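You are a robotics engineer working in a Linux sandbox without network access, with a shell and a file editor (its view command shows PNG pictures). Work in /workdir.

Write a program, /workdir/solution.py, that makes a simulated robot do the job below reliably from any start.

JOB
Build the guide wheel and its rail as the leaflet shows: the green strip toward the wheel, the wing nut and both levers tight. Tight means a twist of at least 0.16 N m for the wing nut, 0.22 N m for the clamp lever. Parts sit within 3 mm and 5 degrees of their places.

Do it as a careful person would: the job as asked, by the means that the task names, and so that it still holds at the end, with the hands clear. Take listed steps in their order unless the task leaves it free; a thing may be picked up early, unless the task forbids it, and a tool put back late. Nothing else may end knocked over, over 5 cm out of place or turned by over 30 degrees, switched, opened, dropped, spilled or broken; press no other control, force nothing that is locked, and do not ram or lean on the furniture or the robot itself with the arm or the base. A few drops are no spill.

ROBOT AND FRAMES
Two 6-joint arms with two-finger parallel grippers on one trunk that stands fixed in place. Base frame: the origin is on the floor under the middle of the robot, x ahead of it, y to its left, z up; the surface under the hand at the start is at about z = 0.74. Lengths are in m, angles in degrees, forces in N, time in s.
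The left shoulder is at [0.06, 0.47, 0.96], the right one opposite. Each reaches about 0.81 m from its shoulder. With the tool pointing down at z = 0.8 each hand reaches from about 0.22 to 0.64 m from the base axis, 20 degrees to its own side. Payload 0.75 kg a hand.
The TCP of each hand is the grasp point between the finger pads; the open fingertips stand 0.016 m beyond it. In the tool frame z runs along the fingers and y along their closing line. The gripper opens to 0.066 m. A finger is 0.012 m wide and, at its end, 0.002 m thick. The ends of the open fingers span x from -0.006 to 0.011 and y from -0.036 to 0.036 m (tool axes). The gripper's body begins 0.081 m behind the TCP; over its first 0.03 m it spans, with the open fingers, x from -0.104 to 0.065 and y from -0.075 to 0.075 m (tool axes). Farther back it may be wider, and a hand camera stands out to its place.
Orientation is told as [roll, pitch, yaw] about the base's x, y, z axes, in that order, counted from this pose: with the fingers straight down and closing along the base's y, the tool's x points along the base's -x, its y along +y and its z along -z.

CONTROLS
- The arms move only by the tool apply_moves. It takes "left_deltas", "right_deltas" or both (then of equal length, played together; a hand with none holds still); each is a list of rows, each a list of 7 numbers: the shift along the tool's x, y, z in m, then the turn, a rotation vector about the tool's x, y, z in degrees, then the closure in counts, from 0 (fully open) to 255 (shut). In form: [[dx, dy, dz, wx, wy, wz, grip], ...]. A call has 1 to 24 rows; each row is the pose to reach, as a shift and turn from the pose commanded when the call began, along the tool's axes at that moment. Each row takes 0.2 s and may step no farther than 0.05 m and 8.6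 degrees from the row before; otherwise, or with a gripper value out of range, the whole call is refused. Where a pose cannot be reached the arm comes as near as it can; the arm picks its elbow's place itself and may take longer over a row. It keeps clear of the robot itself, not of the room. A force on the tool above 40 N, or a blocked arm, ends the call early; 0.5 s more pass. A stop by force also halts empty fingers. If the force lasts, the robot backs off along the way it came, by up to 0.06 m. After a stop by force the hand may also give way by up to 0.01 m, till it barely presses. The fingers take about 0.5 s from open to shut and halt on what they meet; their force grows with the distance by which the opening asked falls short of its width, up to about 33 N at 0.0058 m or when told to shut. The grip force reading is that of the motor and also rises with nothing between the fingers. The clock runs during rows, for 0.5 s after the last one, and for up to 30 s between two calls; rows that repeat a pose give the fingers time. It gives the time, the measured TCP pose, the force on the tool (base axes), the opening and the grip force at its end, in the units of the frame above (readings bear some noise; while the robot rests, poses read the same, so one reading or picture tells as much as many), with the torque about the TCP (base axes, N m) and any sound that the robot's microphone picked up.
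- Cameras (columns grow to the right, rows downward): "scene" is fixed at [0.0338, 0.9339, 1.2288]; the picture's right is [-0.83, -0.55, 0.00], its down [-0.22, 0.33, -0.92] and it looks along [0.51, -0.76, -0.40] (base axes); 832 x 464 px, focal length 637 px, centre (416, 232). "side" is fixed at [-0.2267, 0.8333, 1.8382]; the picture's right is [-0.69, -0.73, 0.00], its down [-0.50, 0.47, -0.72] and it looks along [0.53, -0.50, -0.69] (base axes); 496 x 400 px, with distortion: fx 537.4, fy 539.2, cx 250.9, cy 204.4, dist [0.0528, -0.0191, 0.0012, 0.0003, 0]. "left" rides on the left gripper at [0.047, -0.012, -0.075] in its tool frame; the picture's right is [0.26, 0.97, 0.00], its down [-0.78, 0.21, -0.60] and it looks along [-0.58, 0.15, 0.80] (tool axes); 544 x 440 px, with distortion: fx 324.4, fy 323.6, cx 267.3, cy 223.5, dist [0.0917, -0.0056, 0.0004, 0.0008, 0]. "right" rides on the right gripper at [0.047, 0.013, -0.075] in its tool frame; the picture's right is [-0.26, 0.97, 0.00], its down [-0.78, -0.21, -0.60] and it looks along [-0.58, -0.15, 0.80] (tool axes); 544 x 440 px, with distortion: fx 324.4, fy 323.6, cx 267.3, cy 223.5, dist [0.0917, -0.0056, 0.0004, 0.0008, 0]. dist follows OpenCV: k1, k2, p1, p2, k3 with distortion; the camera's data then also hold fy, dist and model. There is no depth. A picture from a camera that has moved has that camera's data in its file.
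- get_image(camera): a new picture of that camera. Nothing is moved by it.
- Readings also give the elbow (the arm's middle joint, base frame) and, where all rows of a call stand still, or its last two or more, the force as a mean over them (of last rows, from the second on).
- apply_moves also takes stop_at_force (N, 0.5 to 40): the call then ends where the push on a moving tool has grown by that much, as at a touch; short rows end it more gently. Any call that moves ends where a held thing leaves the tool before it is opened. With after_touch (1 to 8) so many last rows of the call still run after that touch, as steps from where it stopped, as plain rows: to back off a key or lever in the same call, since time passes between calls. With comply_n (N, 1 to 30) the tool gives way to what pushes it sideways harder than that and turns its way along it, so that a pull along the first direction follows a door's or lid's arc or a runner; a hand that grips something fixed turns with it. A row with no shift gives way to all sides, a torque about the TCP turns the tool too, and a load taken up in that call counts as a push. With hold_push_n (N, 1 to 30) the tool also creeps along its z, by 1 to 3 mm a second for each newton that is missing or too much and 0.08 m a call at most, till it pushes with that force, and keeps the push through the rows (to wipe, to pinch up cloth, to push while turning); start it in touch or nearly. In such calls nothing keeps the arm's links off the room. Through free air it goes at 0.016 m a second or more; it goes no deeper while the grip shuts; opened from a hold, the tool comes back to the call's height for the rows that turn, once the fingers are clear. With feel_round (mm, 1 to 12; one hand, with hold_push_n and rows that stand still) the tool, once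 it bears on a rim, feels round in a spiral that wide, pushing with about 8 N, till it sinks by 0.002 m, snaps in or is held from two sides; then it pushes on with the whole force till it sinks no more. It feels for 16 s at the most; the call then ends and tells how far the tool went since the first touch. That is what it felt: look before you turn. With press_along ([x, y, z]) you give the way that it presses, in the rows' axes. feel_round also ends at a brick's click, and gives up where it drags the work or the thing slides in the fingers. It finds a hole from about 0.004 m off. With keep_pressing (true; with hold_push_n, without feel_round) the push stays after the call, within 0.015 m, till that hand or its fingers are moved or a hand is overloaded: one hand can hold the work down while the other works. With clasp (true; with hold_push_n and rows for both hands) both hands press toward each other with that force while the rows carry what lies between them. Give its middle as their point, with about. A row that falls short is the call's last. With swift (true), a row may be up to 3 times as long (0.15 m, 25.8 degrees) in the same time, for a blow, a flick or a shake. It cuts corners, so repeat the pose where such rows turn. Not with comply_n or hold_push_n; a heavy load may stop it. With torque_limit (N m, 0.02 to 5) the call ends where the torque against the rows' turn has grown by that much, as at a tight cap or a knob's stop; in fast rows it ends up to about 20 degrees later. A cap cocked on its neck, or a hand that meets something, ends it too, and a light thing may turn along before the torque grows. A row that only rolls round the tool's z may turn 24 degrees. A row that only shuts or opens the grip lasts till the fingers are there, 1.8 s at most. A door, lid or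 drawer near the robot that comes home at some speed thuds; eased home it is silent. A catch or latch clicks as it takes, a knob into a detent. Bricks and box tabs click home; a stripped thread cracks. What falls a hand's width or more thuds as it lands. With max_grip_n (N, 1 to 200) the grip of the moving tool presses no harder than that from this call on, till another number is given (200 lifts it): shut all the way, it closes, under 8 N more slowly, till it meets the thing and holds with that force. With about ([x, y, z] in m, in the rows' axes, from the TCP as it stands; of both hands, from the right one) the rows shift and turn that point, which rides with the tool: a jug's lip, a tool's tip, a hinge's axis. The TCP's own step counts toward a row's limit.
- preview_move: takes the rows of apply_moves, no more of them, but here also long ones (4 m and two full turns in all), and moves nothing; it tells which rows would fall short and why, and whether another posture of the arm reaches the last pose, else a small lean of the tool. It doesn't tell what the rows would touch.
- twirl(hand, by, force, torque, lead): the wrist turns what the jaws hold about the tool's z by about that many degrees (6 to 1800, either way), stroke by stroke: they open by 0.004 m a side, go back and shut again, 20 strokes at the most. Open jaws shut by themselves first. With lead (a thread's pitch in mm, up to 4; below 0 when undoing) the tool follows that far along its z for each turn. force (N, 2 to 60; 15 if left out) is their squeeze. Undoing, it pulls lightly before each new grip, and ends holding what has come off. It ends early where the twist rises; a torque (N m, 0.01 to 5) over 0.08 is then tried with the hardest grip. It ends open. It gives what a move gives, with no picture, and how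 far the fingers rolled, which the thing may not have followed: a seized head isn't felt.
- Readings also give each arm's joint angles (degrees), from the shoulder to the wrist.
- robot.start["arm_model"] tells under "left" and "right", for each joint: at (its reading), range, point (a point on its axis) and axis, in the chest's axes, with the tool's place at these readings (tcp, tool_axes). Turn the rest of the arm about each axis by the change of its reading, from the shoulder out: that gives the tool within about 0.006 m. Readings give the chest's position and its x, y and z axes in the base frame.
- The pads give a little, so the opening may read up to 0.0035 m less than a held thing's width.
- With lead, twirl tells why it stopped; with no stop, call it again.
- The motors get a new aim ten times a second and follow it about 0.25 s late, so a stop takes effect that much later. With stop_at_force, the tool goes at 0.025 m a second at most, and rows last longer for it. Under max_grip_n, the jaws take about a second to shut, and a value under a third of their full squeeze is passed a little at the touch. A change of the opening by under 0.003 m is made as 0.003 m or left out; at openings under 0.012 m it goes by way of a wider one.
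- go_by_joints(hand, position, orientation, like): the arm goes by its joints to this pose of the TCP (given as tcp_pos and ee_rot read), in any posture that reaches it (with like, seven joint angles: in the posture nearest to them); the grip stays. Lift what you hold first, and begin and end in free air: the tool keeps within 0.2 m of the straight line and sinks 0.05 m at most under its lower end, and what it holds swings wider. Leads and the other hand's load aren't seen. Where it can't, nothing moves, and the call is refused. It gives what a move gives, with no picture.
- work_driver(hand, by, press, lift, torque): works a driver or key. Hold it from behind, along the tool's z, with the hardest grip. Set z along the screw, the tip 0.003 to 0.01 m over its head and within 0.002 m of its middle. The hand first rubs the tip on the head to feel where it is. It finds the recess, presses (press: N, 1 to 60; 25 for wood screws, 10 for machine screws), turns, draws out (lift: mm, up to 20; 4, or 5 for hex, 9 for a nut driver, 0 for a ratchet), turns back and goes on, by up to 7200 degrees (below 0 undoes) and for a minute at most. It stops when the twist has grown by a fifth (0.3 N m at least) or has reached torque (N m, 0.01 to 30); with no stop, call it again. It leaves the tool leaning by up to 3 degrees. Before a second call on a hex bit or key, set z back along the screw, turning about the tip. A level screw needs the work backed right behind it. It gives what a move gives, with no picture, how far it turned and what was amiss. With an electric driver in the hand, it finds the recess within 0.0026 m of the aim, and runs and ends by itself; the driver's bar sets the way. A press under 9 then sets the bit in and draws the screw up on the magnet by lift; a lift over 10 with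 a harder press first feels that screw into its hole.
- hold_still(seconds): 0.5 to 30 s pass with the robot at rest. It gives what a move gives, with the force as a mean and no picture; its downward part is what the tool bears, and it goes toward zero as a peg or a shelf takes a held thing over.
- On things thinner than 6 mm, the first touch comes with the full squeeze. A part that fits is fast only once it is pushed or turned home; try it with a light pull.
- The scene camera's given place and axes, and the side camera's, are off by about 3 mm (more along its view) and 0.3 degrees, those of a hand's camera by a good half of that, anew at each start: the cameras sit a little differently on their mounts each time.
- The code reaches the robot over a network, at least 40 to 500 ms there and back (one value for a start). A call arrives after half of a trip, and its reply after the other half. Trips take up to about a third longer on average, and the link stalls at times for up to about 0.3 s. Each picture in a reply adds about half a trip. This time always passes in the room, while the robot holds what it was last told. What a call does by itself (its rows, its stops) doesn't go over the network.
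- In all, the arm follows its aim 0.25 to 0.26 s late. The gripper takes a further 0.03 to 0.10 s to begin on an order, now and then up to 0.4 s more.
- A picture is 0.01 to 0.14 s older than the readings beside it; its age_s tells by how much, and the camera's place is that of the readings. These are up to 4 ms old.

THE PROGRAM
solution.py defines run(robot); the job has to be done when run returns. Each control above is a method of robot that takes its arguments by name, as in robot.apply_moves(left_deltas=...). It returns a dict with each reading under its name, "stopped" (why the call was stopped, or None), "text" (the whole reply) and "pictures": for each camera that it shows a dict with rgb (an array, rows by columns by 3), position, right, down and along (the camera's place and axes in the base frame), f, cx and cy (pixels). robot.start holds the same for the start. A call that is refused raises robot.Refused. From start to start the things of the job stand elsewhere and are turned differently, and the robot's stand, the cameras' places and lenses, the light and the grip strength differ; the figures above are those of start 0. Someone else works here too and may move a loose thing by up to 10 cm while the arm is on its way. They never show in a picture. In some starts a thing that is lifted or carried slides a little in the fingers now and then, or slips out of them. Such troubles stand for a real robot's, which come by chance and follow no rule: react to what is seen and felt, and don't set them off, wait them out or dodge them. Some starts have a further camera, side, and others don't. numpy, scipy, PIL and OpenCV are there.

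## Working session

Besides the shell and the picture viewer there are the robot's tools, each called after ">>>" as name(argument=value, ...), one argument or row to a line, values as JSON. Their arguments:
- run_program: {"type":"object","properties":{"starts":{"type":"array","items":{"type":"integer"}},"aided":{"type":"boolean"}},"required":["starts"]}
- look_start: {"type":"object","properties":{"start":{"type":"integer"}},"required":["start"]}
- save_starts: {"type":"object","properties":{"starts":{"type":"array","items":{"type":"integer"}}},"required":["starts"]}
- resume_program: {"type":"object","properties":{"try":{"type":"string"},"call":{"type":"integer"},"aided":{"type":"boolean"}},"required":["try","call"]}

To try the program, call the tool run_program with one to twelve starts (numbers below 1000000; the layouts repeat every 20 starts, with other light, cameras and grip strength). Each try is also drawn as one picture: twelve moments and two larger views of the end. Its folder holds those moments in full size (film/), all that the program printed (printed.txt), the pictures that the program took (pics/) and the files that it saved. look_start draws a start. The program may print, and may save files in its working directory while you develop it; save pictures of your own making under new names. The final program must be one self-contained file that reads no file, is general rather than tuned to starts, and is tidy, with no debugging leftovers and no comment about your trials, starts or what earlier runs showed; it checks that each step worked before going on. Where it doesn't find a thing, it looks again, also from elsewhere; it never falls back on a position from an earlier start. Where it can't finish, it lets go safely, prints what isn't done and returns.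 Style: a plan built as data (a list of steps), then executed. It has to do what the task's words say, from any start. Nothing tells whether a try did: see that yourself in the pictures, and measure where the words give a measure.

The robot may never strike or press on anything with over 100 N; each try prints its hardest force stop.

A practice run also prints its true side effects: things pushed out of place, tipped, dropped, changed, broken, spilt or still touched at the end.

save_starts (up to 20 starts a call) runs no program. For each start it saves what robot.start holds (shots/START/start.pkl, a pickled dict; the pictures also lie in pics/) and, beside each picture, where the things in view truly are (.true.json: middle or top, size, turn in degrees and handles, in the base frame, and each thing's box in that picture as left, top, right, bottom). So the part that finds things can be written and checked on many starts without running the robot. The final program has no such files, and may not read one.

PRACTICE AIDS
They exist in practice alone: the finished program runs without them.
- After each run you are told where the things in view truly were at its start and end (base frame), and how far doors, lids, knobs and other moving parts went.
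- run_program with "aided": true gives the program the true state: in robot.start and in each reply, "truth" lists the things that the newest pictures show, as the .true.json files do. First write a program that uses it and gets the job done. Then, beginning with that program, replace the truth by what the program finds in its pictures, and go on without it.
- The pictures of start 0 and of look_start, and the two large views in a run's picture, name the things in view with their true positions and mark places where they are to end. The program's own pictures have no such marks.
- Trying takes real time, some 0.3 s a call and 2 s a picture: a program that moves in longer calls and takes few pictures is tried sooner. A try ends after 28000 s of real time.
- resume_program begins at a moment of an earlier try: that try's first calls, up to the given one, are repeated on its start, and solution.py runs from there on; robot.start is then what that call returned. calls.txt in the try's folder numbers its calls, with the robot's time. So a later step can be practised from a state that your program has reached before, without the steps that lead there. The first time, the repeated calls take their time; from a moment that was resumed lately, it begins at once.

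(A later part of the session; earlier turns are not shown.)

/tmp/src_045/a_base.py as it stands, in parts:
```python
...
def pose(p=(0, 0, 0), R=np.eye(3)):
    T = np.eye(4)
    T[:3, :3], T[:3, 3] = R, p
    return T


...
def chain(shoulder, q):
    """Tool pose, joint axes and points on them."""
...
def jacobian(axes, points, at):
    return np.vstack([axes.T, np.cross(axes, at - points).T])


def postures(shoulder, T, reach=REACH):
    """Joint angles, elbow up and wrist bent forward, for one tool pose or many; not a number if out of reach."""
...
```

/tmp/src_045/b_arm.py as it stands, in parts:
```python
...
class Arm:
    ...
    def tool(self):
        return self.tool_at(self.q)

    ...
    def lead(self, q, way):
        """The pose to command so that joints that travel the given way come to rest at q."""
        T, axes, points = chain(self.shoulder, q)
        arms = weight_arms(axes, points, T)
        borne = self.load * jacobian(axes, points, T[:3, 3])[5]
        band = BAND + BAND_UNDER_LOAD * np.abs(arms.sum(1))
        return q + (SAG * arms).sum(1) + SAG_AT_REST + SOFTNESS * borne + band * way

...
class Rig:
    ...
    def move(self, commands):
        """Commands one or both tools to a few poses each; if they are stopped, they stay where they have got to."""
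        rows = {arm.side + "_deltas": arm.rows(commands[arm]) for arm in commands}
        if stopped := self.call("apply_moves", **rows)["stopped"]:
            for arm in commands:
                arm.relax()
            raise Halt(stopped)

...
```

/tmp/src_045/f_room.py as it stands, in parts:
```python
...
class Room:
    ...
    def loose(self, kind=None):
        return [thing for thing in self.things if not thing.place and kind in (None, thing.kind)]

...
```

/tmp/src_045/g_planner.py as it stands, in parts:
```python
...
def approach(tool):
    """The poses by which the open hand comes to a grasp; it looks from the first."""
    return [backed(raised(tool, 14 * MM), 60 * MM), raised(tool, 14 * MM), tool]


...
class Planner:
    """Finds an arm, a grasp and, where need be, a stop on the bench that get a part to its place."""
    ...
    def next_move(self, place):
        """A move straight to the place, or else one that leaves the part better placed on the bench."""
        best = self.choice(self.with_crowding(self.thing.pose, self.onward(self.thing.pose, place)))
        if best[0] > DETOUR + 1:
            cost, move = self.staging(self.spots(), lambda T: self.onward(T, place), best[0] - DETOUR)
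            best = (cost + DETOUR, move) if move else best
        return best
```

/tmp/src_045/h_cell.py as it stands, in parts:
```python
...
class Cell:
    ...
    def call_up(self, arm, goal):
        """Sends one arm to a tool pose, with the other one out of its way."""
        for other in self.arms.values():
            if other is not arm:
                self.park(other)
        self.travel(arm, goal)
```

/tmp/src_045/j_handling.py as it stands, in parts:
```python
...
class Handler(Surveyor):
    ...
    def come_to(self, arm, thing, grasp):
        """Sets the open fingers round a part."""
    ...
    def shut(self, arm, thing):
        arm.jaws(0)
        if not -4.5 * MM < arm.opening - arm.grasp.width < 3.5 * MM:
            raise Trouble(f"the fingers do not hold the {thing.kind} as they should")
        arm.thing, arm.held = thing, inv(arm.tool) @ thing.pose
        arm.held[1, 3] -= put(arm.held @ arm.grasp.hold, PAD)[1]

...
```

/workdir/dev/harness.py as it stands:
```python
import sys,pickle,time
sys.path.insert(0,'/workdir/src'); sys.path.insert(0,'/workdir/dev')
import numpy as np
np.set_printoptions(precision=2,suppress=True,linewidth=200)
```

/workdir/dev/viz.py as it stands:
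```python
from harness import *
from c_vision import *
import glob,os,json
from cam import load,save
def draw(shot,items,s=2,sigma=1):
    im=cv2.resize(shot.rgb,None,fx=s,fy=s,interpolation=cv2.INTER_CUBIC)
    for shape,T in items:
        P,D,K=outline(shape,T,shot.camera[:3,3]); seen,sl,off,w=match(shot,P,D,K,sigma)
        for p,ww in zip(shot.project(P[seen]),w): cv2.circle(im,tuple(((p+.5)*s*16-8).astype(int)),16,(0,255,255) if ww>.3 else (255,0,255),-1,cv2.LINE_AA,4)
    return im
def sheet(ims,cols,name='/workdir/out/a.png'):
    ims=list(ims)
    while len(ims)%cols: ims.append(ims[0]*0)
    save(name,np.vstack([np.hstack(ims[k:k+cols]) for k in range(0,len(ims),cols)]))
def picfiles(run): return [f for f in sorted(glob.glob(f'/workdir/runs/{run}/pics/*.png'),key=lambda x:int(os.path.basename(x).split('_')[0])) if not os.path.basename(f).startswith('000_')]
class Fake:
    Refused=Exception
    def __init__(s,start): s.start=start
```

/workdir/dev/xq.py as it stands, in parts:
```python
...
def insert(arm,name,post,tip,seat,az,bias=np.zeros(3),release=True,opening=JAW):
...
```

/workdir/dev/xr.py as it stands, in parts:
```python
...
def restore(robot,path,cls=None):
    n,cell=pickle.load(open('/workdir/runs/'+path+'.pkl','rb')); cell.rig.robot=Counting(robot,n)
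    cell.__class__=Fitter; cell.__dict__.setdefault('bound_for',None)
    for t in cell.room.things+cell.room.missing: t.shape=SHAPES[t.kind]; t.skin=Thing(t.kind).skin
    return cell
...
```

>>> run_program(
  starts=[20,22,26,27,30,31,33,34,35,36,37,39],
)

```text
start 20: the program ran to its end; ended at 2443 s after 1576 calls; force stops 4, the hardest at 49 N; side effects: none; picture: runs/045_start20/film.png
truly, at the start (base frame, m): bronze bush middle [0.598, -0.293, 0.747], turned 45.0 degrees; wheel disc middle [0.427, 0.284, 0.765], turned -8.0 degrees; wheel tyre middle [0.697, 0.313, 0.758], turned 126.0 degrees; wheel hub middle [0.612, 0.506, 0.759], turned -145.0 degrees; ball bearing middle [0.457, -0.197, 0.748], turned 131.0 degrees; black spacer middle [0.393, 0.447, 0.746], turned 92.0 degrees; guide rail middle [0.414, -0.01, 0.748], turned -73.0 degrees; post sleeve middle [0.727, -0.25, 0.761], turned 106.0 degrees; post sleeve middle [0.608, -0.159, 0.761], turned -164.0 degrees; wing nut middle [0.474, 0.48, 0.752], turned 76.0 degrees; clamp lever middle [0.533, -0.444, 0.752], turned 165.0 degrees; clamp lever middle [0.693, -0.415, 0.752], turned -139.0 degrees
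truly, at the end (base frame, m): bronze bush middle [0.53, 0.04, 0.771], turned 102.0 degrees; wheel disc middle [0.53, 0.04, 0.803], turned 32.0 degrees; wheel tyre middle [0.53, 0.041, 0.799], turned 107.0 degrees; wheel hub middle [0.53, 0.04, 0.816], turned -166.0 degrees; ball bearing middle [0.53, 0.04, 0.836], turned -127.0 degrees; black spacer middle [0.53, 0.04, 0.85], turned 152.0 degrees; guide rail middle [0.631, 0.041, 0.8], turned -90.0 degrees; post sleeve middle [0.636, -0.075, 0.771], turned 113.0 degrees; post sleeve middle [0.636, 0.155, 0.771], turned -165.0 degrees; wing nut middle [0.53, 0.04, 0.869], turned -11.0 degrees; clamp lever middle [0.658, 0.158, 0.829], turned 7.0 degrees; clamp lever middle [0.628, -0.053, 0.829], turned 108.0 degrees
tighten the left lever: the left arm cannot reach a pose
tighten the left lever: the left arm cannot reach a pose
start the right lever: the lever has slid too far in the fingers
done

start 22: the program ran to its end; ended at 1893 s after 1440 calls; force stops 2, the hardest at 40 N; side effects: none; picture: runs/045_start22/film.png
truly, at the start (base frame, m): bronze bush middle [0.58, -0.268, 0.747], turned -70.0 degrees; wheel disc middle [0.392, 0.325, 0.765], turned -13.0 degrees; wheel tyre middle [0.329, 0.074, 0.758], turned 161.0 degrees; wheel hub middle [0.584, 0.489, 0.759], turned 122.0 degrees; ball bearing middle [0.268, -0.089, 0.748], turned 169.0 degrees; black spacer middle [0.52, 0.264, 0.746], turned -101.0 degrees; guide rail middle [0.433, -0.172, 0.748], turned -3.0 degrees; post sleeve middle [0.318, -0.279, 0.761], turned -62.0 degrees; post sleeve middle [0.353, -0.369, 0.761], turned -85.0 degrees; wing nut middle [0.376, 0.537, 0.752], turned -133.0 degrees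; clamp lever middle [0.462, -0.275, 0.752], turned 175.0 degrees; clamp lever middle [0.687, -0.32, 0.752], turned -35.0 degrees; leaflet middle [0.741, 0.019, 0.873], turned -83.0 degrees
truly, at the end (base frame, m): bronze bush middle [0.43, 0.04, 0.771], turned -71.0 degrees; wheel disc middle [0.43, 0.04, 0.803], turned 18.0 degrees; wheel tyre middle [0.43, 0.04, 0.799], turned -71.0 degrees; wheel hub middle [0.43, 0.04, 0.816], turned 77.0 degrees; ball bearing middle [0.43, 0.04, 0.836], turned -108.0 degrees; black spacer middle [0.43, 0.04, 0.85], turned -98.0 degrees; guide rail middle [0.53, 0.041, 0.8], turned -90.0 degrees; post sleeve middle [0.536, 0.155, 0.771], turned -94.0 degrees; post sleeve middle [0.535, -0.075, 0.771], turned -167.0 degrees; wing nut middle [0.43, 0.04, 0.869], turned -60.0 degrees; clamp lever middle [0.558, 0.151, 0.829], turned -10.0 degrees; clamp lever middle [0.516, -0.063, 0.829], turned 148.0 degrees
put the spacer on the axle: the spacer is not seen on its post
done

start 26: the program ran to its end; ended at 3288 s after 2069 calls; force stops 1, the hardest at 40 N; side effects: none; picture: runs/045_start26/film.png
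truly, at the start (base frame, m): bronze bush middle [0.538, -0.392, 0.747], turned -93.0 degrees; wheel disc middle [0.343, 0.253, 0.765], turned -130.0 degrees; wheel tyre middle [0.548, 0.269, 0.758], turned -176.0 degrees; wheel hub middle [0.673, 0.432, 0.759], turned -154.0 degrees; ball bearing middle [0.367, -0.364, 0.748], turned -95.0 degrees; black spacer middle [0.391, 0.467, 0.746], turned 11.0 degrees; guide rail middle [0.487, -0.24, 0.748], turned -2.0 degrees; post sleeve middle [0.658, -0.442, 0.761], turned -178.0 degrees; post sleeve middle [0.463, -0.376, 0.761], turned -100.0 degrees; wing nut middle [0.489, 0.461, 0.752], turned 56.0 degrees; clamp lever middle [0.331, -0.134, 0.752], turned 89.0 degrees; clamp lever middle [0.612, -0.079, 0.752], turned -42.0 degrees
truly, at the end (base frame, m): bronze bush middle [0.43, -0.01, 0.771], turned -14.0 degrees; wheel disc middle [0.43, -0.01, 0.803], turned 133.0 degrees; wheel tyre middle [0.431, -0.011, 0.799], turned -155.0 degrees; wheel hub middle [0.43, -0.011, 0.816], turned 156.0 degrees; ball bearing middle [0.43, -0.01, 0.836], turned 5.0 degrees; black spacer middle [0.43, -0.01, 0.85], turned -107.0 degrees; guide rail middle [0.531, -0.01, 0.8], turned -90.0 degrees; post sleeve middle [0.535, 0.105, 0.771], turned -123.0 degrees; post sleeve middle [0.535, -0.125, 0.771], turned -43.0 degrees; wing nut middle [0.43, -0.01, 0.869], turned -23.0 degrees; clamp lever middle [0.302, 0.076, 0.761], turned 134.0 degrees; clamp lever middle [0.557, 0.099, 0.829], turned -15.0 degrees
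put the disc on the axle: the disc is not where it was
put the rail on the studs: the rail does not lie on its sleeves
start the left lever: the lever is not seen well in the fingers
start the left lever: the lever is not where it was
start the left lever: something has been moved
start the right lever: no lever is found
start the right lever: no lever is found
enough at step 17

start 27: the program ran to its end; ended at 2319 s after 1378 calls; force stops 2, the hardest at 40 N; side effects: none; picture: runs/045_start27/film.png
truly, at the start (base frame, m): bronze bush middle [0.381, -0.218, 0.747], turned 5.0 degrees; wheel disc middle [0.315, 0.327, 0.765], turned -169.0 degrees; wheel tyre middle [0.606, 0.286, 0.758], turned 139.0 degrees; wheel hub middle [0.659, 0.469, 0.759], turned -6.0 degrees; ball bearing middle [0.498, -0.257, 0.748], turned 42.0 degrees; black spacer middle [0.343, 0.153, 0.746], turned -105.0 degrees; guide rail middle [0.482, -0.162, 0.748], turned 2.0 degrees; post sleeve middle [0.601, 0.119, 0.761], turned 140.0 degrees; post sleeve middle [0.292, -0.126, 0.761], turned 33.0 degrees; wing nut middle [0.549, 0.484, 0.752], turned -52.0 degrees; clamp lever middle [0.423, -0.45, 0.752], turned 96.0 degrees; clamp lever middle [0.578, -0.471, 0.752], turned 128.0 degrees
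truly, at the end (base frame, m): bronze bush middle [0.43, 0.04, 0.771], turned 113.0 degrees; wheel disc middle [0.43, 0.04, 0.803], turned -96.0 degrees; wheel tyre middle [0.43, 0.04, 0.799], turned 120.0 degrees; wheel hub middle [0.43, 0.04, 0.816], turned -56.0 degrees; ball bearing middle [0.43, 0.04, 0.836], turned 84.0 degrees; black spacer middle [0.43, 0.04, 0.85], turned -57.0 degrees; guide rail middle [0.531, 0.041, 0.8], turned -90.0 degrees; post sleeve middle [0.535, 0.155, 0.771], turned 120.0 degrees; post sleeve middle [0.535, -0.074, 0.771], turned -20.0 degrees; wing nut middle [0.43, 0.04, 0.869], turned -50.0 degrees; clamp lever middle [0.515, -0.063, 0.829], turned 149.0 degrees; clamp lever middle [0.557, 0.149, 0.829], turned -15.0 degrees
put the spacer on the axle: the spacer is not seen on its post
done

start 30: the program ran to its end; ended at 2371 s after 1573 calls; force stops 5, the hardest at 40 N; side effects: none; picture: runs/045_start30/film.png
truly, at the start (base frame, m): bronze bush middle [0.488, -0.375, 0.747], turned -129.0 degrees; wheel disc middle [0.471, 0.297, 0.765], turned 114.0 degrees; wheel tyre middle [0.391, 0.063, 0.758], turned -62.0 degrees; wheel hub middle [0.639, 0.384, 0.759], turned 4.0 degrees; ball bearing middle [0.351, -0.398, 0.748], turned 122.0 degrees; black spacer middle [0.633, 0.208, 0.746], turned -86.0 degrees; guide rail middle [0.508, -0.203, 0.748], turned 9.0 degrees; post sleeve middle [0.429, -0.419, 0.761], turned -7.0 degrees; post sleeve middle [0.763, -0.338, 0.761], turned -140.0 degrees; wing nut middle [0.319, 0.365, 0.752], turned 144.0 degrees; clamp lever middle [0.481, -0.545, 0.752], turned -66.0 degrees; clamp lever middle [0.599, -0.436, 0.752], turned 174.0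 degrees
truly, at the end (base frame, m): bronze bush middle [0.48, -0.01, 0.771], turned -158.0 degrees; wheel disc middle [0.48, -0.01, 0.803], turned 168.0 degrees; wheel tyre middle [0.481, -0.009, 0.799], turned -92.0 degrees; wheel hub middle [0.481, -0.01, 0.816], turned -36.0 degrees; ball bearing middle [0.48, -0.01, 0.836], turned 81.0 degrees; black spacer middle [0.48, -0.01, 0.85], turned -117.0 degrees; guide rail middle [0.581, -0.01, 0.8], turned -90.0 degrees; post sleeve middle [0.585, 0.105, 0.771], turned -6.0 degrees; post sleeve middle [0.585, -0.125, 0.771], turned -70.0 degrees; wing nut middle [0.48, -0.01, 0.869], turned -10.0 degrees; clamp lever middle [0.573, -0.106, 0.829], turned 123.0 degrees; clamp lever middle [0.608, 0.105, 0.829], turned -1.0 degrees
put the hub on the axle: stopped in row 4 (left hand): the held thing left the tool; the commanded pose is now the measured one
put the rail on the studs: the rail does not lie on its sleeves
done

start 31: the program ran to its end; ended at 3028 s after 1656 calls; force stops 6, the hardest at 40 N; side effects: none; picture: runs/045_start31/film.png
truly, at the start (base frame, m): bronze bush middle [0.28, -0.088, 0.747], turned -114.0 degrees; wheel disc middle [0.392, 0.218, 0.765], turned -71.0 degrees; wheel tyre middle [0.63, 0.223, 0.758], turned -73.0 degrees; wheel hub middle [0.694, 0.371, 0.759], turned 81.0 degrees; ball bearing middle [0.46, -0.378, 0.748], turned 73.0 degrees; black spacer middle [0.51, 0.468, 0.746], turned 172.0 degrees; guide rail middle [0.359, -0.232, 0.748], turned 87.0 degrees; post sleeve middle [0.537, -0.44, 0.761], turned -55.0 degrees; post sleeve middle [0.271, -0.269, 0.761], turned 64.0 degrees; wing nut middle [0.372, 0.404, 0.752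], turned 146.0 degrees; clamp lever middle [0.558, -0.304, 0.752], turned 46.0 degrees; clamp lever middle [0.595, -0.536, 0.752], turned -88.0 degrees
truly, at the end (base frame, m): bronze bush middle [0.43, -0.06, 0.771], turned -129.0 degrees; wheel disc middle [0.43, -0.06, 0.803], turned -170.0 degrees; wheel tyre middle [0.43, -0.061, 0.799], turned -125.0 degrees; wheel hub middle [0.43, -0.06, 0.816], turned 41.0 degrees; ball bearing middle [0.43, -0.06, 0.836], turned 154.0 degrees; black spacer middle [0.43, -0.06, 0.85], turned 84.0 degrees; guide rail middle [0.531, -0.06, 0.8], turned -90.0 degrees; post sleeve middle [0.535, 0.055, 0.771], turned 75.0 degrees; post sleeve middle [0.536, -0.175, 0.771], turned -56.0 degrees; wing nut middle [0.43, -0.06, 0.869], turned 40.0 degrees; clamp lever middle [0.512, -0.171, 0.829], turned 171.0 degrees; clamp lever middle [0.537, 0.078, 0.829], turned 85.0 degrees
put the bush on the axle: the bush is not where it was
start the wing nut on the axle: stopped in row 4 (left hand): the held thing left the tool; the commanded pose is now the measured one
start the left lever: the lever has slid too far in the fingers
start the left lever: a part does not go onto its post
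done

start 33: the program ran to its end; ended at 2099 s after 1755 calls; force stops 1, the hardest at 40 N; side effects: none; picture: runs/045_start33/film.png
truly, at the start (base frame, m): bronze bush middle [0.313, -0.375, 0.747], turned 117.0 degrees; wheel disc middle [0.324, 0.256, 0.765], turned 44.0 degrees; wheel tyre middle [0.526, 0.23, 0.758], turned 26.0 degrees; wheel hub middle [0.618, 0.476, 0.759], turned -140.0 degrees; ball bearing middle [0.434, -0.354, 0.748], turned 39.0 degrees; black spacer middle [0.371, 0.487, 0.746], turned 62.0 degrees; guide rail middle [0.421, -0.23, 0.748], turned -10.0 degrees; post sleeve middle [0.302, -0.479, 0.761], turned 57.0 degrees; post sleeve middle [0.518, -0.368, 0.761], turned -37.0 degrees; wing nut middle [0.732, 0.277, 0.752], turned 132.0 degrees; clamp lever middle [0.629, -0.264, 0.752], turned -77.0 degrees; clamp lever middle [0.364, -0.128, 0.752], turned -46.0 degrees
truly, at the end (base frame, m): bronze bush middle [0.43, -0.01, 0.771], turned -103.0 degrees; wheel disc middle [0.43, -0.01, 0.803], turned 114.0 degrees; wheel tyre middle [0.43, -0.01, 0.799], turned 54.0 degrees; wheel hub middle [0.43, -0.01, 0.816], turned -178.0 degrees; ball bearing middle [0.43, -0.01, 0.836], turned 124.0 degrees; black spacer middle [0.43, -0.01, 0.85], turned 90.0 degrees; guide rail middle [0.421, -0.23, 0.748], turned -10.0 degrees; post sleeve middle [0.535, 0.106, 0.771], turned 154.0 degrees; post sleeve middle [0.505, -0.308, 0.757], turned 2.0 degrees; wing nut middle [0.43, -0.01, 0.869], turned 79.0 degrees; clamp lever middle [0.629, -0.264, 0.752], turned -77.0 degrees; clamp lever middle [0.392, -0.49, 0.753], turned 84.0 degrees
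make way for the rail: the lever is not seen well in the fingers
make way for the rail: the lever is not where it was
put a sleeve on the left stud: stopped in row 6 (right hand): the held thing left the tool; the commanded pose is now the measured one
put a sleeve on the right stud: no sleeve is found
put a sleeve on the right stud: no sleeve is found
put a sleeve on the right stud: no sleeve is found
put a sleeve on the right stud: no sleeve is found
enough at step 13

start 34: the program ran to its end; ended at 2162 s after 1627 calls; force stops 1, the hardest at 40 N; side effects: none; picture: runs/045_start34/film.png
truly, at the start (base frame, m): bronze bush middle [0.543, -0.395, 0.747], turned -44.0 degrees; wheel disc middle [0.401, 0.339, 0.765], turned -75.0 degrees; wheel tyre middle [0.619, 0.405, 0.758], turned -158.0 degrees; wheel hub middle [0.619, 0.561, 0.759], turned 16.0 degrees; ball bearing middle [0.683, -0.179, 0.748], turned -138.0 degrees; black spacer middle [0.517, 0.589, 0.746], turned 123.0 degrees; guide rail middle [0.362, -0.311, 0.748], turned -79.0 degrees; post sleeve middle [0.526, -0.257, 0.761], turned -8.0 degrees; post sleeve middle [0.513, -0.185, 0.761], turned 71.0 degrees; wing nut middle [0.457, 0.513, 0.752], turned 69.0 degrees; clamp lever middle [0.348, -0.034, 0.752], turned 101.0 degrees; clamp lever middle [0.668, -0.33, 0.752], turned 101.0 degrees
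truly, at the end (base frame, m): bronze bush middle [0.48, 0.09, 0.771], turned -107.0 degrees; wheel disc middle [0.48, 0.09, 0.803], turned -137.0 degrees; wheel tyre middle [0.48, 0.089, 0.799], turned 159.0 degrees; wheel hub middle [0.48, 0.09, 0.816], turned -34.0 degrees; ball bearing middle [0.48, 0.09, 0.836], turned -117.0 degrees; black spacer middle [0.48, 0.09, 0.85], turned 42.0 degrees; guide rail middle [0.581, 0.091, 0.8], turned -90.0 degrees; post sleeve middle [0.585, -0.025, 0.771], turned -80.0 degrees; post sleeve middle [0.585, 0.205, 0.771], turned 91.0 degrees; wing nut middle [0.48, 0.09, 0.869], turned -10.0 degrees; clamp lever middle [0.608, 0.203, 0.829], turned -6.0 degrees; clamp lever middle [0.589, -0.002, 0.829], turned 80.0 degrees
put the disc on the axle: the disc has slipped out
put the rail on the studs: stopped in row 4 (right hand): the held thing left the tool; the commanded pose is now the measured one
done

start 35: the program ran to its end; ended at 3017 s after 1805 calls; force stops 5, the hardest at 56 N; side effects: none; picture: runs/045_start35/film.png
truly, at the start (base frame, m): bronze bush middle [0.373, -0.23, 0.747], turned 175.0 degrees; wheel disc middle [0.424, 0.345, 0.765], turned -90.0 degrees; wheel tyre middle [0.611, 0.269, 0.758], turned 44.0 degrees; wheel hub middle [0.537, 0.534, 0.759], turned 80.0 degrees; ball bearing middle [0.585, -0.259, 0.748], turned -52.0 degrees; black spacer middle [0.682, 0.412, 0.746], turned -147.0 degrees; guide rail middle [0.466, -0.16, 0.748], turned -6.0 degrees; post sleeve middle [0.37, 0.05, 0.761], turned 17.0 degrees; post sleeve middle [0.453, -0.42, 0.761], turned 161.0 degrees; wing nut middle [0.463, 0.203, 0.752], turned 179.0 degrees; clamp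 lever middle [0.629, -0.053, 0.757], turned 156.0 degrees; clamp lever middle [0.541, -0.381, 0.752], turned 70.0 degrees
truly, at the end (base frame, m): bronze bush middle [0.48, 0.04, 0.771], turned 95.0 degrees; wheel disc middle [0.48, 0.04, 0.803], turned -155.0 degrees; wheel tyre middle [0.48, 0.039, 0.799], turned 12.0 degrees; wheel hub middle [0.48, 0.039, 0.816], turned 12.0 degrees; ball bearing middle [0.48, 0.04, 0.836], turned -25.0 degrees; black spacer middle [0.48, 0.04, 0.85], turned 174.0 degrees; guide rail middle [0.581, 0.04, 0.8], turned -90.0 degrees; post sleeve middle [0.585, 0.155, 0.771], turned 16.0 degrees; post sleeve middle [0.585, -0.075, 0.771], turned 132.0 degrees; wing nut middle [0.48, 0.04, 0.869], turned -49.0 degrees; clamp lever middle [0.608, 0.152, 0.829], turned -7.0 degrees; clamp lever middle [0.573, -0.055, 0.829], turned 120.0 degrees
make way for the rail: the fingers do not get round the lever
put the rail on the studs: the rail is not where it was
put the rail on the studs: stopped in row 4 (left hand): the held thing left the tool; the commanded pose is now the measured one
done

start 36: the program ran to its end; ended at 572 s after 493 calls; force stops 22, the hardest at 40 N; side effects: gw disc is still touched; picture: runs/045_start36/film.png
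truly, at the start (base frame, m): bronze bush middle [0.362, -0.051, 0.747], turned -101.0 degrees; wheel disc middle [0.368, 0.131, 0.765], turned 31.0 degrees; wheel tyre middle [0.56, 0.182, 0.758], turned 91.0 degrees; wheel hub middle [0.665, 0.362, 0.759], turned 121.0 degrees; ball bearing middle [0.343, -0.412, 0.748], turned 55.0 degrees; black spacer middle [0.564, 0.43, 0.746], turned 164.0 degrees; guide rail middle [0.562, -0.275, 0.748], turned 179.0 degrees; post sleeve middle [0.334, -0.512, 0.761], turned -92.0 degrees; post sleeve middle [0.41, -0.395, 0.761], turned 86.0 degrees; wing nut middle [0.416, 0.282, 0.752], turned -88.0 degrees; clamp lever middle [0.459, -0.553, 0.752], turned -90.0 degrees; clamp lever middle [0.641, -0.423, 0.752], turned 14.0 degrees
truly, at the end (base frame, m): bronze bush middle [0.48, -0.06, 0.771], turned -124.0 degrees; wheel disc middle [0.349, 0.086, 0.796], turned 35.0 degrees; wheel tyre middle [0.56, 0.182, 0.758], turned 91.0 degrees; wheel hub middle [0.665, 0.362, 0.759], turned 121.0 degrees; ball bearing middle [0.343, -0.412, 0.748], turned 55.0 degrees; black spacer middle [0.564, 0.43, 0.746], turned 164.0 degrees; guide rail middle [0.562, -0.275, 0.748], turned 179.0 degrees; post sleeve middle [0.334, -0.512, 0.761], turned -92.0 degrees; post sleeve middle [0.41, -0.395, 0.761], turned 86.0 degrees; wing nut middle [0.416, 0.282, 0.752], turned -88.0 degrees; clamp lever middle [0.459, -0.553, 0.752], turned -90.0 degrees; clamp lever middle [0.641, -0.423, 0.752], turned 14.0 degrees; leaflet middle [0.778, 0.022, 0.873], turned -91.0 degrees
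put the bush on the axle: the bush is not where it was
put the disc on the axle: stopped (right hand): the force on the tool passed its limit at 40 N (the readings are from after the stop); the commanded pose is now the measured one
put the disc on the axle: stopped (right hand): the force on the tool passed its limit at 40 N (the readings are from after the stop); the commanded pose is now the measured one
put the disc on the axle: stopped (right hand): the force on the tool passed its limit at 40 N (the readings are from after the stop); the commanded pose is now the measured one
put the disc on the axle: stopped (right hand): the force on the tool passed its limit at 40 N (the readings are from after the stop); the commanded pose is now the measured one
put the disc on the axle: stopped (right hand): the force on the tool passed its limit at 40 N (the readings are from after the stop); the commanded pose is now the measured one
put the disc on the axle: stopped (right hand): the force on the tool passed its limit at 40 N (the readings are from after the stop); the commanded pose is now the measured one
enough at step 4

start 37: the program ran to its end; ended at 2365 s after 1636 calls; force stops 3, the hardest at 40 N; side effects: none; picture: runs/045_start37/film.png
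truly, at the start (base frame, m): bronze bush middle [0.693, -0.186, 0.747], turned 34.0 degrees; wheel disc middle [0.402, 0.271, 0.765], turned 164.0 degrees; wheel tyre middle [0.601, 0.579, 0.758], turned 177.0 degrees; wheel hub middle [0.607, 0.278, 0.759], turned 88.0 degrees; ball bearing middle [0.357, -0.128, 0.748], turned -132.0 degrees; black spacer middle [0.385, 0.43, 0.746], turned 79.0 degrees; guide rail middle [0.551, -0.451, 0.748], turned 178.0 degrees; post sleeve middle [0.453, -0.139, 0.761], turned -77.0 degrees; post sleeve middle [0.459, -0.375, 0.761], turned -177.0 degrees; wing nut middle [0.368, 0.581, 0.752], turned -88.0 degrees; clamp lever middle [0.366, -0.022, 0.752], turned 74.0 degrees; clamp lever middle [0.55, -0.225, 0.752], turned -35.0 degrees
truly, at the end (base frame, m): bronze bush middle [0.48, 0.04, 0.771], turned 76.0 degrees; wheel disc middle [0.48, 0.04, 0.803], turned 118.0 degrees; wheel tyre middle [0.48, 0.04, 0.799], turned 79.0 degrees; wheel hub middle [0.48, 0.04, 0.816], turned 70.0 degrees; ball bearing middle [0.48, 0.04, 0.836], turned -113.0 degrees; black spacer middle [0.48, 0.04, 0.85], turned -22.0 degrees; guide rail middle [0.581, 0.04, 0.8], turned -90.0 degrees; post sleeve middle [0.585, 0.155, 0.771], turned -74.0 degrees; post sleeve middle [0.585, -0.075, 0.771], turned 154.0 degrees; wing nut middle [0.48, 0.04, 0.869], turned 155.0 degrees; clamp lever middle [0.608, 0.152, 0.829], turned -8.0 degrees; clamp lever middle [0.568, -0.06, 0.829], turned 138.0 degrees
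put the tyre on the axle: stopped in row 9 (left hand): the held thing left the tool; the commanded pose is now the measured one
put the spacer on the axle: the spacer is not seen on its post
done

start 39: the program ran to its end; ended at 701 s after 487 calls; force stops 0; side effects: none; picture: runs/045_start39/film.png
truly, at the start (base frame, m): bronze bush middle [0.364, -0.505, 0.747], turned 17.0 degrees; wheel disc middle [0.476, 0.223, 0.765], turned -80.0 degrees; wheel tyre middle [0.649, 0.167, 0.758], turned -89.0 degrees; wheel hub middle [0.731, 0.308, 0.759], turned 82.0 degrees; ball bearing middle [0.395, -0.341, 0.748], turned 61.0 degrees; black spacer middle [0.444, -0.044, 0.746], turned -99.0 degrees; guide rail middle [0.559, -0.251, 0.748], turned 4.0 degrees; post sleeve middle [0.524, -0.344, 0.761], turned -4.0 degrees; post sleeve middle [0.517, -0.428, 0.761], turned -64.0 degrees; wing nut middle [0.451, 0.349, 0.752], turned 3.0 degrees; clamp lever middle [0.626, -0.338, 0.752], turned 97.0 degrees; clamp lever middle [0.777, -0.326, 0.752], turned -76.0 degrees
truly, at the end (base frame, m): bronze bush middle [0.53, -0.06, 0.771], turned -37.0 degrees; wheel disc middle [0.53, -0.06, 0.803], turned 0.0 degrees; wheel tyre middle [0.53, -0.059, 0.799], turned -77.0 degrees; wheel hub middle [0.783, 0.253, 0.759], turned 83.0 degrees; ball bearing middle [0.395, -0.341, 0.748], turned 61.0 degrees; black spacer middle [0.583, -0.539, 0.746], turned -158.0 degrees; guide rail middle [0.559, -0.251, 0.748], turned 4.0 degrees; post sleeve middle [0.524, -0.344, 0.761], turned -4.0 degrees; post sleeve middle [0.517, -0.428, 0.761], turned -64.0 degrees; wing nut middle [0.451, 0.349, 0.752], turned 3.0 degrees; clamp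 lever middle [0.626, -0.338, 0.752], turned 97.0 degrees; clamp lever middle [0.777, -0.326, 0.752], turned -76.0 degrees
put the hub on the axle: the hub is not where it was
put the hub on the axle: there is no way to move the hub
put the hub on the axle: there is no way to move the hub
put the hub on the axle: there is no way to move the hub
put the hub on the axle: there is no way to move the hub
put the hub on the axle: there is no way to move the hub
NOT DONE from 6 put the hub on the axle
```

```bash
cd /workdir; ls runs | tail -12
```

```text
045_start20
045_start22
045_start26
045_start27
045_start30
045_start31
045_start33
045_start34
045_start35
045_start36
045_start37
045_start39
```

```bash
cd /workdir/runs; for r in 045_start*; do echo $r $(grep -E "^STEP" $r/log.txt | awk '{printf "%s:%s ",$2,$NF}'); done; echo; for r in 045_start*; do echo $r $(grep -E "^checkpoint" $r/log.txt | awk '{printf "%s ",$3}'); done
```

```text
045_start20 0:2 1:7 2:47 3:53 4:54 5:64 6:72 7:81 8:88 9:94 10:103 11:133 12:134 13:158 14:164 15:196 16:262 17:293 18:332 19:364
045_start22 0:2 1:7 2:45 3:52 4:65 5:75 6:85 7:93 8:101 9:108 10:117 11:146 12:146 13:179 14:184 15:219 16:268 17:298 18:312 19:338
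045_start26 0:2 1:7 2:48 3:54 4:55 5:68 6:77 7:87 8:94 9:100 10:109 11:136 12:170 13:203 14:209 15:241 16:366 17:394
045_start27 0:3 1:8 2:49 3:54 4:55 5:64 6:74 7:84 8:91 9:98 10:107 11:138 12:138 13:144 14:150 15:183 16:240 17:271 18:282 19:309
045_start30 0:2 1:7 2:48 3:54 4:67 5:77 6:86 7:98 8:105 9:111 10:120 11:151 12:151 13:180 14:186 15:219 16:281 17:312 18:322 19:354
045_start31 0:3 1:8 2:47 3:56 4:71 5:82 6:91 7:100 8:107 9:112 10:122 11:149 12:150 13:156 14:162 15:195 16:329 17:363 18:396 19:426
045_start33 0:3 1:8 2:54 3:60 4:61 5:71 6:80 7:89 8:95 9:101 10:115 11:145 12:194 13:256
045_start34 0:2 1:6 2:43 3:50 4:51 5:64 6:73 7:82 8:89 9:94 10:104 11:132 12:157 13:188 14:194 15:238 16:286 17:317 18:349 19:379
045_start35 0:2 1:8 2:54 3:60 4:62 5:71 6:81 7:89 8:96 9:101 10:125 11:154 12:172 13:185 14:191 15:246 16:311 17:343 18:377 19:407
045_start36 0:2 1:7 2:45 3:55 4:55
045_start37 0:2 1:8 2:48 3:54 4:77 5:87 6:108 7:116 8:123 9:129 10:138 11:166 12:167 13:203 14:209 15:242 16:303 17:335 18:349 19:376
045_start39 0:3 1:7 2:47 3:55 4:64 5:75 6:84

045_start20 91 199 239 240 283 325 368 406 444 478 702 703 794 838 925 1018 1278 1359 1570 1576
045_start22 85 184 223 265 307 347 393 432 472 507 708 709 789 828 917 996 1197 1247 1438 1440
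045_start26 74 167 208 209 268 313 358 396 433 468 649 723 802 840 942 1650 1881
045_start27 81 180 219 220 262 308 349 385 427 460 689 690 730 768 857 945 1154 1190 1376 1378
045_start30 95 198 240 279 323 365 457 494 532 571 782 783 866 906 1021 1103 1316 1358 1571 1573
045_start31 88 192 265 298 339 383 423 460 495 544 742 743 782 821 907 1147 1377 1449 1654 1656
045_start33 74 268 311 312 354 398 439 476 512 564 773 864 1172
045_start34 73 185 220 221 290 336 382 421 459 494 698 736 829 868 1011 1103 1328 1407 1620 1627
045_start35 92 315 359 360 402 451 488 535 584 660 852 948 993 1032 1221 1305 1523 1589 1799 1805
045_start36 84 196 280 281
045_start37 93 204 249 285 322 411 454 495 532 569 786 787 878 918 1007 1153 1386 1443 1630 1636
045_start39 92 208 257 303 345 386
```

```bash
cd /workdir/dev; ./st 045_start36 4 0 60
```

```text
STEP 4 put the disc on the axle cpu 55
PLAN disc axle 0.6 ('right', (38, 35, 0, None), 32, False)
go travel l n282 [-5. -21. 34. 1. 79. -6.] [0.29 0.45 1.] |F| 8 
go travel r n283 [35. 14. -16. -3. 89. 5.] [0.42 -0.22 1.05] |F| 13 
go travel r n284 [43. 23. -28. -3. 92. 4.] [0.42 -0.15 1.05] |F| 14 
go travel r n285 [43. 23. -28. -3. 92. 4.] [0.42 -0.15 1.06] |F| 12 
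go travel r n286 [43. 23. -64. -3. 93. 4.] [0.45 -0.12 1.27] |F| 11 
go travel r n287 [43. 23. -62. -3. 91. 4.] [0.45 -0.12 1.25] |F| 5 
go travel r n288 [65. 48. -62. -3. 99. 2.] [0.32 0.04 0.99] |F| 4 
 glance s48 1 0.20
go travel r n291 [64. 48. -62. -3. 99. 2.] [0.32 0.04 1.01] |F| 8 
go travel r n292 [64. 46. -63. -3. 99. 2.] [0.32 0.04 1.05] |F| 5 
go travel r n293 [64. 45. -63. -3. 99. 2.] [0.32 0.04 1.03] |F| 4 
go travel r n294 [65. 45. -28. -6. 43. 8.] [0.35 0.1 0.87] |F| 5 
go travel r n295 [65. 45. -21. -7. 31. 8.] [0.34 0.11 0.87] |F| 19 
 see 6 s49 lying disc 0.75/202 [-0.1 0.2 -1.1] [1.8 1.2 1.9] at [373.8 129.3 741.9] yaw -1
jaws r n298 t358 tcp [354. 97.4 847.6] err [0. 0.2 -0.1] [-0. 0.1 0.] F [7.3, 14.5, -4.7] w58 
come_to r n299 t359 tcp [372.4 128.2 800.8] err [-1. -0.2 0.2] [-0.2 0. 0.] F [-7.6, -15.6, 3.8] w58 
 see 7 s50 lying disc 0.74/256 [-0.1 0.1 0.9] [-0.1 -0.1 0.3] at [373.7 129.2 742.3] yaw -0
come_to r n302 t362 tcp [373.2 130.2 793.6] err [-0.1 1.8 -0.3] [-0.1 -0.3 0.3] F [-7.6, -14.8, 4.1] w58 
settle r n303 t363 tcp [375.3 130.4 792.5] err [2. 2. 5.6] [0.5 -0.5 0.2] F [-0.3, 1.6, 4.3] w58 
settle r n304 t364 tcp [371.9 124.8 781.3] err [-1.5 -3.6 -5.6] [-0.2 0.1 0.2] F [1.3, 2.8, 2.3] w58 
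settle r n305 t364 tcp [373.4 127.4 786.5] err [0.1 -1. -0.5] [-0.1 -0.2 0.1] F [-6.8, -15.7, 4.2] w58 
jaws r n306 t366 tcp [373.5 128.1 786.8] err [0.2 -0.3 -0.1] [-0.3 -0.1 -0.] F [-6.5, -15.9, 3.7] w318 
lift r n307 t368 tcp [371. 124.9 786.9] err [-2.5 -3.2 -27.9] [-1.6 0.9 0.] F [2.6, 4.8, 0.9] w318 STOP in row 5 FORCE 
go relax r n308 [65. 58. -36. -6. 35. 8.] [0.36 0.14 0.82] |F| 10 
go inch r n309 [65. 58. -37. -7. 35. 8.] [0.36 0.15 0.84] |F| 20 
go inch r n310 [65. 58. -36. -6. 35. 8.] [0.37 0.15 0.86] |F| 3 STOP FORCE 
go relax r n311 [65. 58. -36. -6. 35. 8.] [0.36 0.15 0.83] |F| 9 
TROUBLE n311 put the disc on the axle FORCE < leg:136 
lift r n312 t373 tcp [369.6 121.9 788.9] err [-2.6 -4.9 -27.3] [-2.1 1. 0.] F [3.1, 6.4, -1.9] w318 STOP in row 4 FORCE 
go relax r n313 [65. 58. -37. -6. 38. 7.] [0.36 0.14 0.83] |F| 11 
go inch r n314 [65. 58. -37. -6. 37. 8.] [0.36 0.15 0.84] |F| 16 
go inch r n315 [65. 58. -38. -6. 38. 7.] [0.36 0.15 0.85] |F| 27 
go inch r n316 [65. 58. -37. -6. 37. 7.] [0.36 0.14 0.83] |F| 24 
go inch r n317 [65. 58. -37. -6. 36. 7.] [0.36 0.14 0.83] |F| 22 
lift r n318 t378 tcp [369.5 122.7 788.5] err [-2.8 -4.1 -27.7] [-1.5 0.7 0.4] F [0.9, 3.6, -1.8] w318 STOP in row 2 FORCE 
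go relax r n319 [65. 58. -36. -6. 37. 7.] [0.36 0.14 0.83] |F| 10 
go inch r n320 [65. 58. -37. -6. 36. 7.] [0.36 0.15 0.84] |F| 16 
go inch r n321 [65. 58. -36. -6. 37. 8.] [0.36 0.15 0.87] |F| 5 STOP FORCE 
go relax r n322 [65. 58. -36. -6. 37. 8.] [0.36 0.14 0.83] |F| 10 
go relax r n323 [65. 58. -36. -6. 37. 8.] [0.36 0.14 0.81] |F| 9 
jaws r n324 t384 tcp [369.2 121.2 787.4] err [-0.1 -1. -0.8] [-0.3 0.1 -0.1] F [0.1, 0.4, -0.9] w418 part [368.5 119.9 2.9]
release r n325 t387 tcp [354.4 93.7 851.6] err [1.2 -1.3 -1.5] [-0.2 -0. 0.1] F [8.1, 16.5, -5.1] w418 
jaws r n326 t388 tcp [353.6 93. 851.1] err [0.4 -1.9 -2.] [-0.4 0.1 -0.] F [7.9, 13.1, -6.0] w658 
go travel r n327 [7. -21. 32. -3. 79. 7.] [0.3 -0.45 1.01] |F| 8 
go travel l n328 [-52. 4. 6. 1. 91. -1.] [0.27 0.21 1.01] |F| 9 
go travel l n331 [-60. 20. -17. 1. 98. -2.] [0.27 0.11 1.01] |F| 12 
go travel l n334 [-44. 27. -28. 1. 102. -1.] [0.39 0.15 1.01] |F| 14 
 find disc 0.83*0.81 [368. 120. 740.] yaw -0
PLAN disc axle 0.3 ('right', (38, 30, 0, None), 32, False)
go travel l n337 [-4. -21. 34. 1. 79. -6.] [0.29 0.45 1.] |F| 8 
go travel r n338 [35. 12. -11. -3. 87. 4.] [0.41 -0.23 1.05] |F| 12 
go travel r n339 [47. 24. -28. -3. 90. 3.] [0.4 -0.12 1.04] |F| 15 
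go travel r n340 [47. 24. -28. -3. 90. 4.] [0.4 -0.12 1.05] |F| 5 
go travel r n341 [47. 24. -55. -3. 90. 4.] [0.43 -0.09 1.21] |F| 5 
go travel r n342 [47. 24. -54. -3. 90. 4.] [0.43 -0.09 1.19] |F| 4 
go travel r n343 [65. 44. -54. -3. 96. 2.] [0.31 0.03 0.99] |F| 20 
 glance s54 1 0.12
go travel r n346 [65. 46. -25. -6. 40. 7.] [0.34 0.1 0.86] |F| 3 
 see 8 s55 lying disc 0.80/216 [0.1 0.2 -0.4] [1.2 1.8 1.7] at [369.2 121.5 741.9] yaw -1
```

```bash
cd /workdir/dev; ./st 045_start36 4 60 200 | grep -v -E "travel|relax" | cut -c1-150 | sed -n '1,20p;75,140p'
```

```text
 see 8 s55 lying disc 0.80/216 [0.1 0.2 -0.4] [1.2 1.8 1.7] at [369.2 121.5 741.9] yaw -1
jaws r n349 t415 tcp [352.6 92.3 848.2] err [-0. -1. -2.6] [-0.2 0. 0.1] F [1.7, 2.6, 2.7] w578 
come_to r n350 t416 tcp [368.5 120.4 800.8] err [-0.6 -0.7 0.2] [-0.1 0.2 -0.] F [-7.5, -16.6, 2.0] w578 
 see 9 s56 lying disc 0.73/241 [0. 0.1 -2.7] [0.2 0.3 0.2] at [369.4 121.8 742.1] yaw -3
come_to r n353 t419 tcp [371.2 122.4 794.2] err [1.9 0.9 0.4] [0.1 -0. -0.1] F [-7.4, -16.5, 2.0] w578 
settle r n354 t420 tcp [370.6 124. 790.2] err [1.2 2.5 3.3] [0.3 -0.2 -0.2] F [-1.5, -4.5, 4.8] w578 
settle r n355 t421 tcp [368.1 118.6 781.8] err [-1.3 -2.8 -5.] [-0.3 0. -0.1] F [10.1, 22.4, -6.9] w578 
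settle r n356 t421 tcp [367.6 121.5 786.8] err [-1.8 0.1 -0.1] [0.1 0.2 0.3] F [-8.2, -16.1, 3.5] w578 
jaws r n357 t423 tcp [368.7 122. 788.] err [-0.7 0.5 1.1] [0.1 0.1 0.1] F [-7.0, -13.9, 1.7] w315 
lift r n358 t425 tcp [368. 119.4 790.2] err [-0.7 -2.6 -25.9] [-1.3 0.7 0.2] F [1.6, 3.0, -1.5] w315 STOP in row 5 FORCE 
go inch r n360 [65. 59. -40. -7. 42. 11.] [0.36 0.14 0.84] |F| 23 
go inch r n361 [65. 59. -40. -7. 42. 11.] [0.36 0.14 0.86] |F| 38 
go inch r n362 [65. 59. -40. -7. 42. 11.] [0.36 0.14 0.83] |F| 26 
go inch r n363 [65. 59. -39. -7. 41. 11.] [0.36 0.14 0.82] |F| 28 
lift r n364 t430 tcp [366.5 116.4 788.] err [-2.2 -5.5 -28.1] [-1.9 1.1 0.2] F [3.5, 9.1, 1.7] w315 STOP in row 2 FORCE 
go inch r n366 [65. 59. -40. -7. 43. 11.] [0.36 0.14 0.84] |F| 24 
go inch r n367 [65. 59. -40. -7. 43. 11.] [0.36 0.14 0.87] |F| 4 STOP FORCE 
TROUBLE n368 put the disc on the axle FORCE < leg:136 
lift r n369 t435 tcp [364.2 112.5 789.2] err [-2. -3.8 -29.9] [-1.5 0.8 0.] F [-3.2, -3.3, -0.7] w315 STOP in row 4 FORCE 
go inch r n371 [65. 59. -40. -7. 45. 11.] [0.36 0.13 0.84] |F| 15 
carry r n483 t562 tcp [352.7 83.7 805.] err [4. 67. -10.1] [-7.8 3.7 -0.] F [-7.9, -16.8, -4.6] w315 STOP in row 3 FORCE 
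go inch r n485 [64. 56. -41. -5. 58. 6.] [0.35 0.1 0.85] |F| 16 
go inch r n486 [64. 56. -41. -5. 58. 6.] [0.35 0.11 0.87] |F| 3 STOP FORCE 
TROUBLE n487 put the disc on the axle FORCE < leg:136 
lift r n488 t566 tcp [355.4 87. 817.1] err [0.7 -0.5 -8.6] [-0.4 0.2 -0.1] F [13.9, 29.7, -16.6] w315 part [352.2 80.3 31.8]
carry r n489 t568 tcp [352.8 83.2 809.4] err [4.1 66.5 -5.7] [-8.2 3.7 0.1] F [-8.2, -16.7, -4.0] w315 STOP in row 3 FORCE 
go inch r n491 [64. 56. -42. -5. 59. 6.] [0.35 0.1 0.85] |F| 16 
go inch r n492 [64. 56. -42. -5. 59. 6.] [0.35 0.11 0.87] |F| 4 STOP FORCE 
TROUBLE n493 put the disc on the axle FORCE < leg:136 
```

View /workdir/runs/045_start36/film.png

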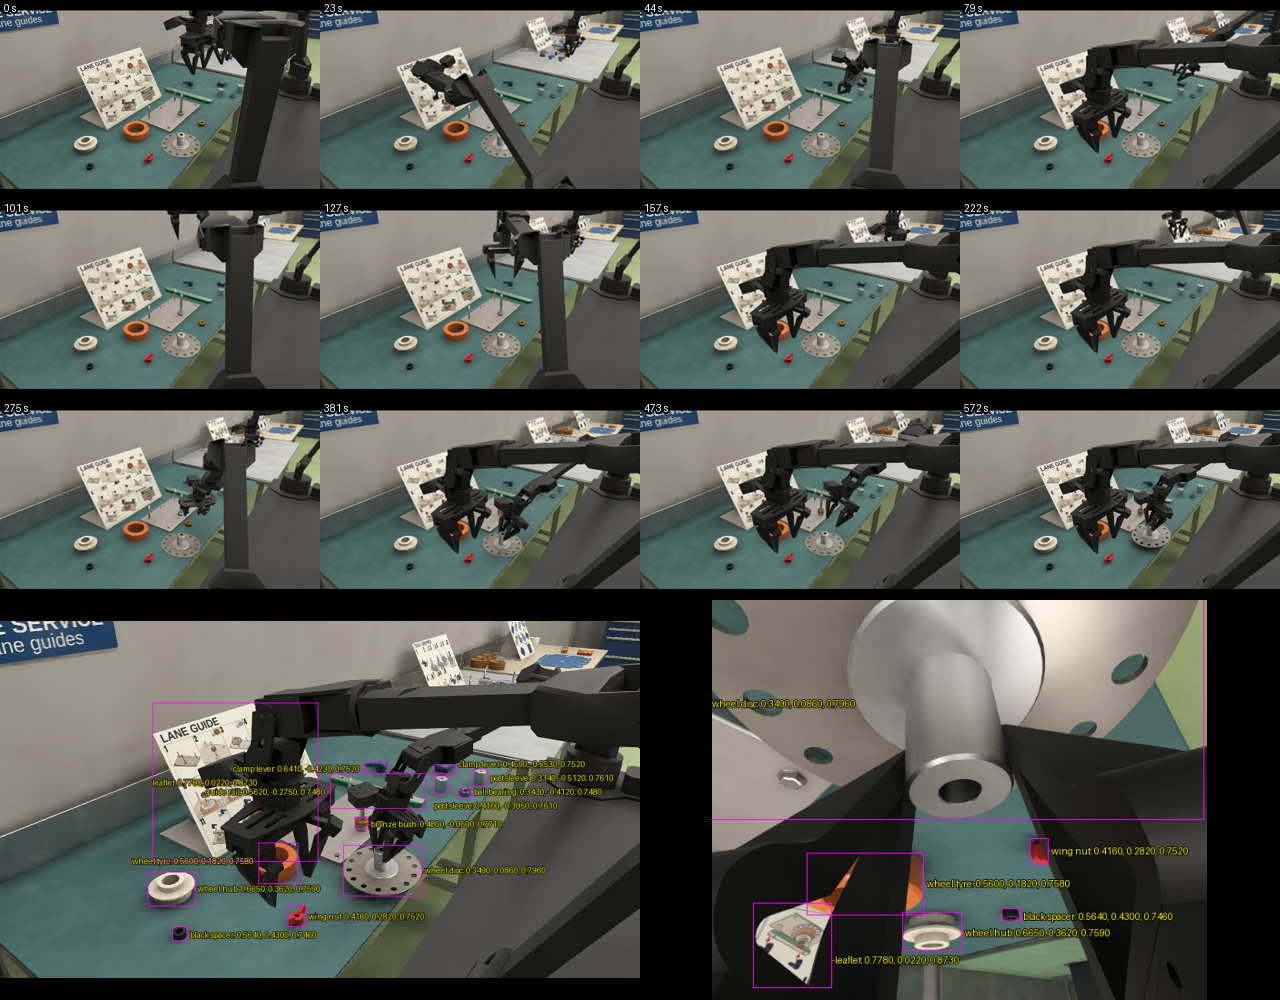

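```bash
cd /workdir; cat > solution.py <<'E'
import sys; sys.path.insert(0,'/workdir/dev')
from xr import *
def show(arm,tag,c):
    T,axes,points=chain(arm.shoulder,arm.q); tau=jacobian(axes,points,T[:3,3]).T@np.r_[arm.torque,arm.force]
    print(tag,'q',(arm.q/DEG)[[1,2,4]].round(2),'c-q',((c-arm.q)/DEG)[[1,2,4]].round(2),'tau',tau[[1,2,4]].round(2),'F %.0f'%np.linalg.norm(arm.force),'z %.0f'%(arm.tool[2,3]*1e3))
def run(robot):
    cell=restore(robot,'045_start36/s03'); arm=cell.arms['right']; disc,=cell.room.loose('disc')
    g=next(g for g in GRASPS['disc'] if g.family==(38,35,0,None)); P=Planner(cell.room,{'r':arm},disc); mv=P.next_move(WHEEL[1])[1]; g=mv.grasp
    cell.call_up(arm,approach(disc.pose@g.hold)[0]); cell.come_to(arm,disc,g); cell.shut(arm,disc)
    c=postures(arm.shoulder,arm.command); show(arm,'start',c); print('model', ((arm.lead(arm.q,np.zeros(6))-arm.q)/DEG).round(2),((arm.lead(arm.q,np.ones(6))-arm.lead(arm.q,np.zeros(6)))/DEG).round(2))
    arm.load=5; print('load',((arm.lead(arm.q,np.zeros(6))-arm.q)/DEG).round(2))
    def step(ds,de,n,rows=1):
        nonlocal c
        for _ in range(n):
            cs=[c+np.array([0,ds,de,0,0,0])*DEG*(i+1)/rows for i in range(rows)]; c=cs[-1]
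            try: cell.rig.move({arm:[chain(arm.shoulder,k)[0] for k in cs]}); show(arm,'%+.1f %+.1f'%(ds,de),c)
            except Halt: print('halt'); c=postures(arm.shoulder,arm.command); return
    step(-.6,-.3,8); step(-.5,0,3); step(0,.4,5); step(0,-.5,4); step(.6,0,6); step(-3,-1,2,3); step(2,.7,2,3); step(-3,0,1,3)
E
```

```text
(no output)
```

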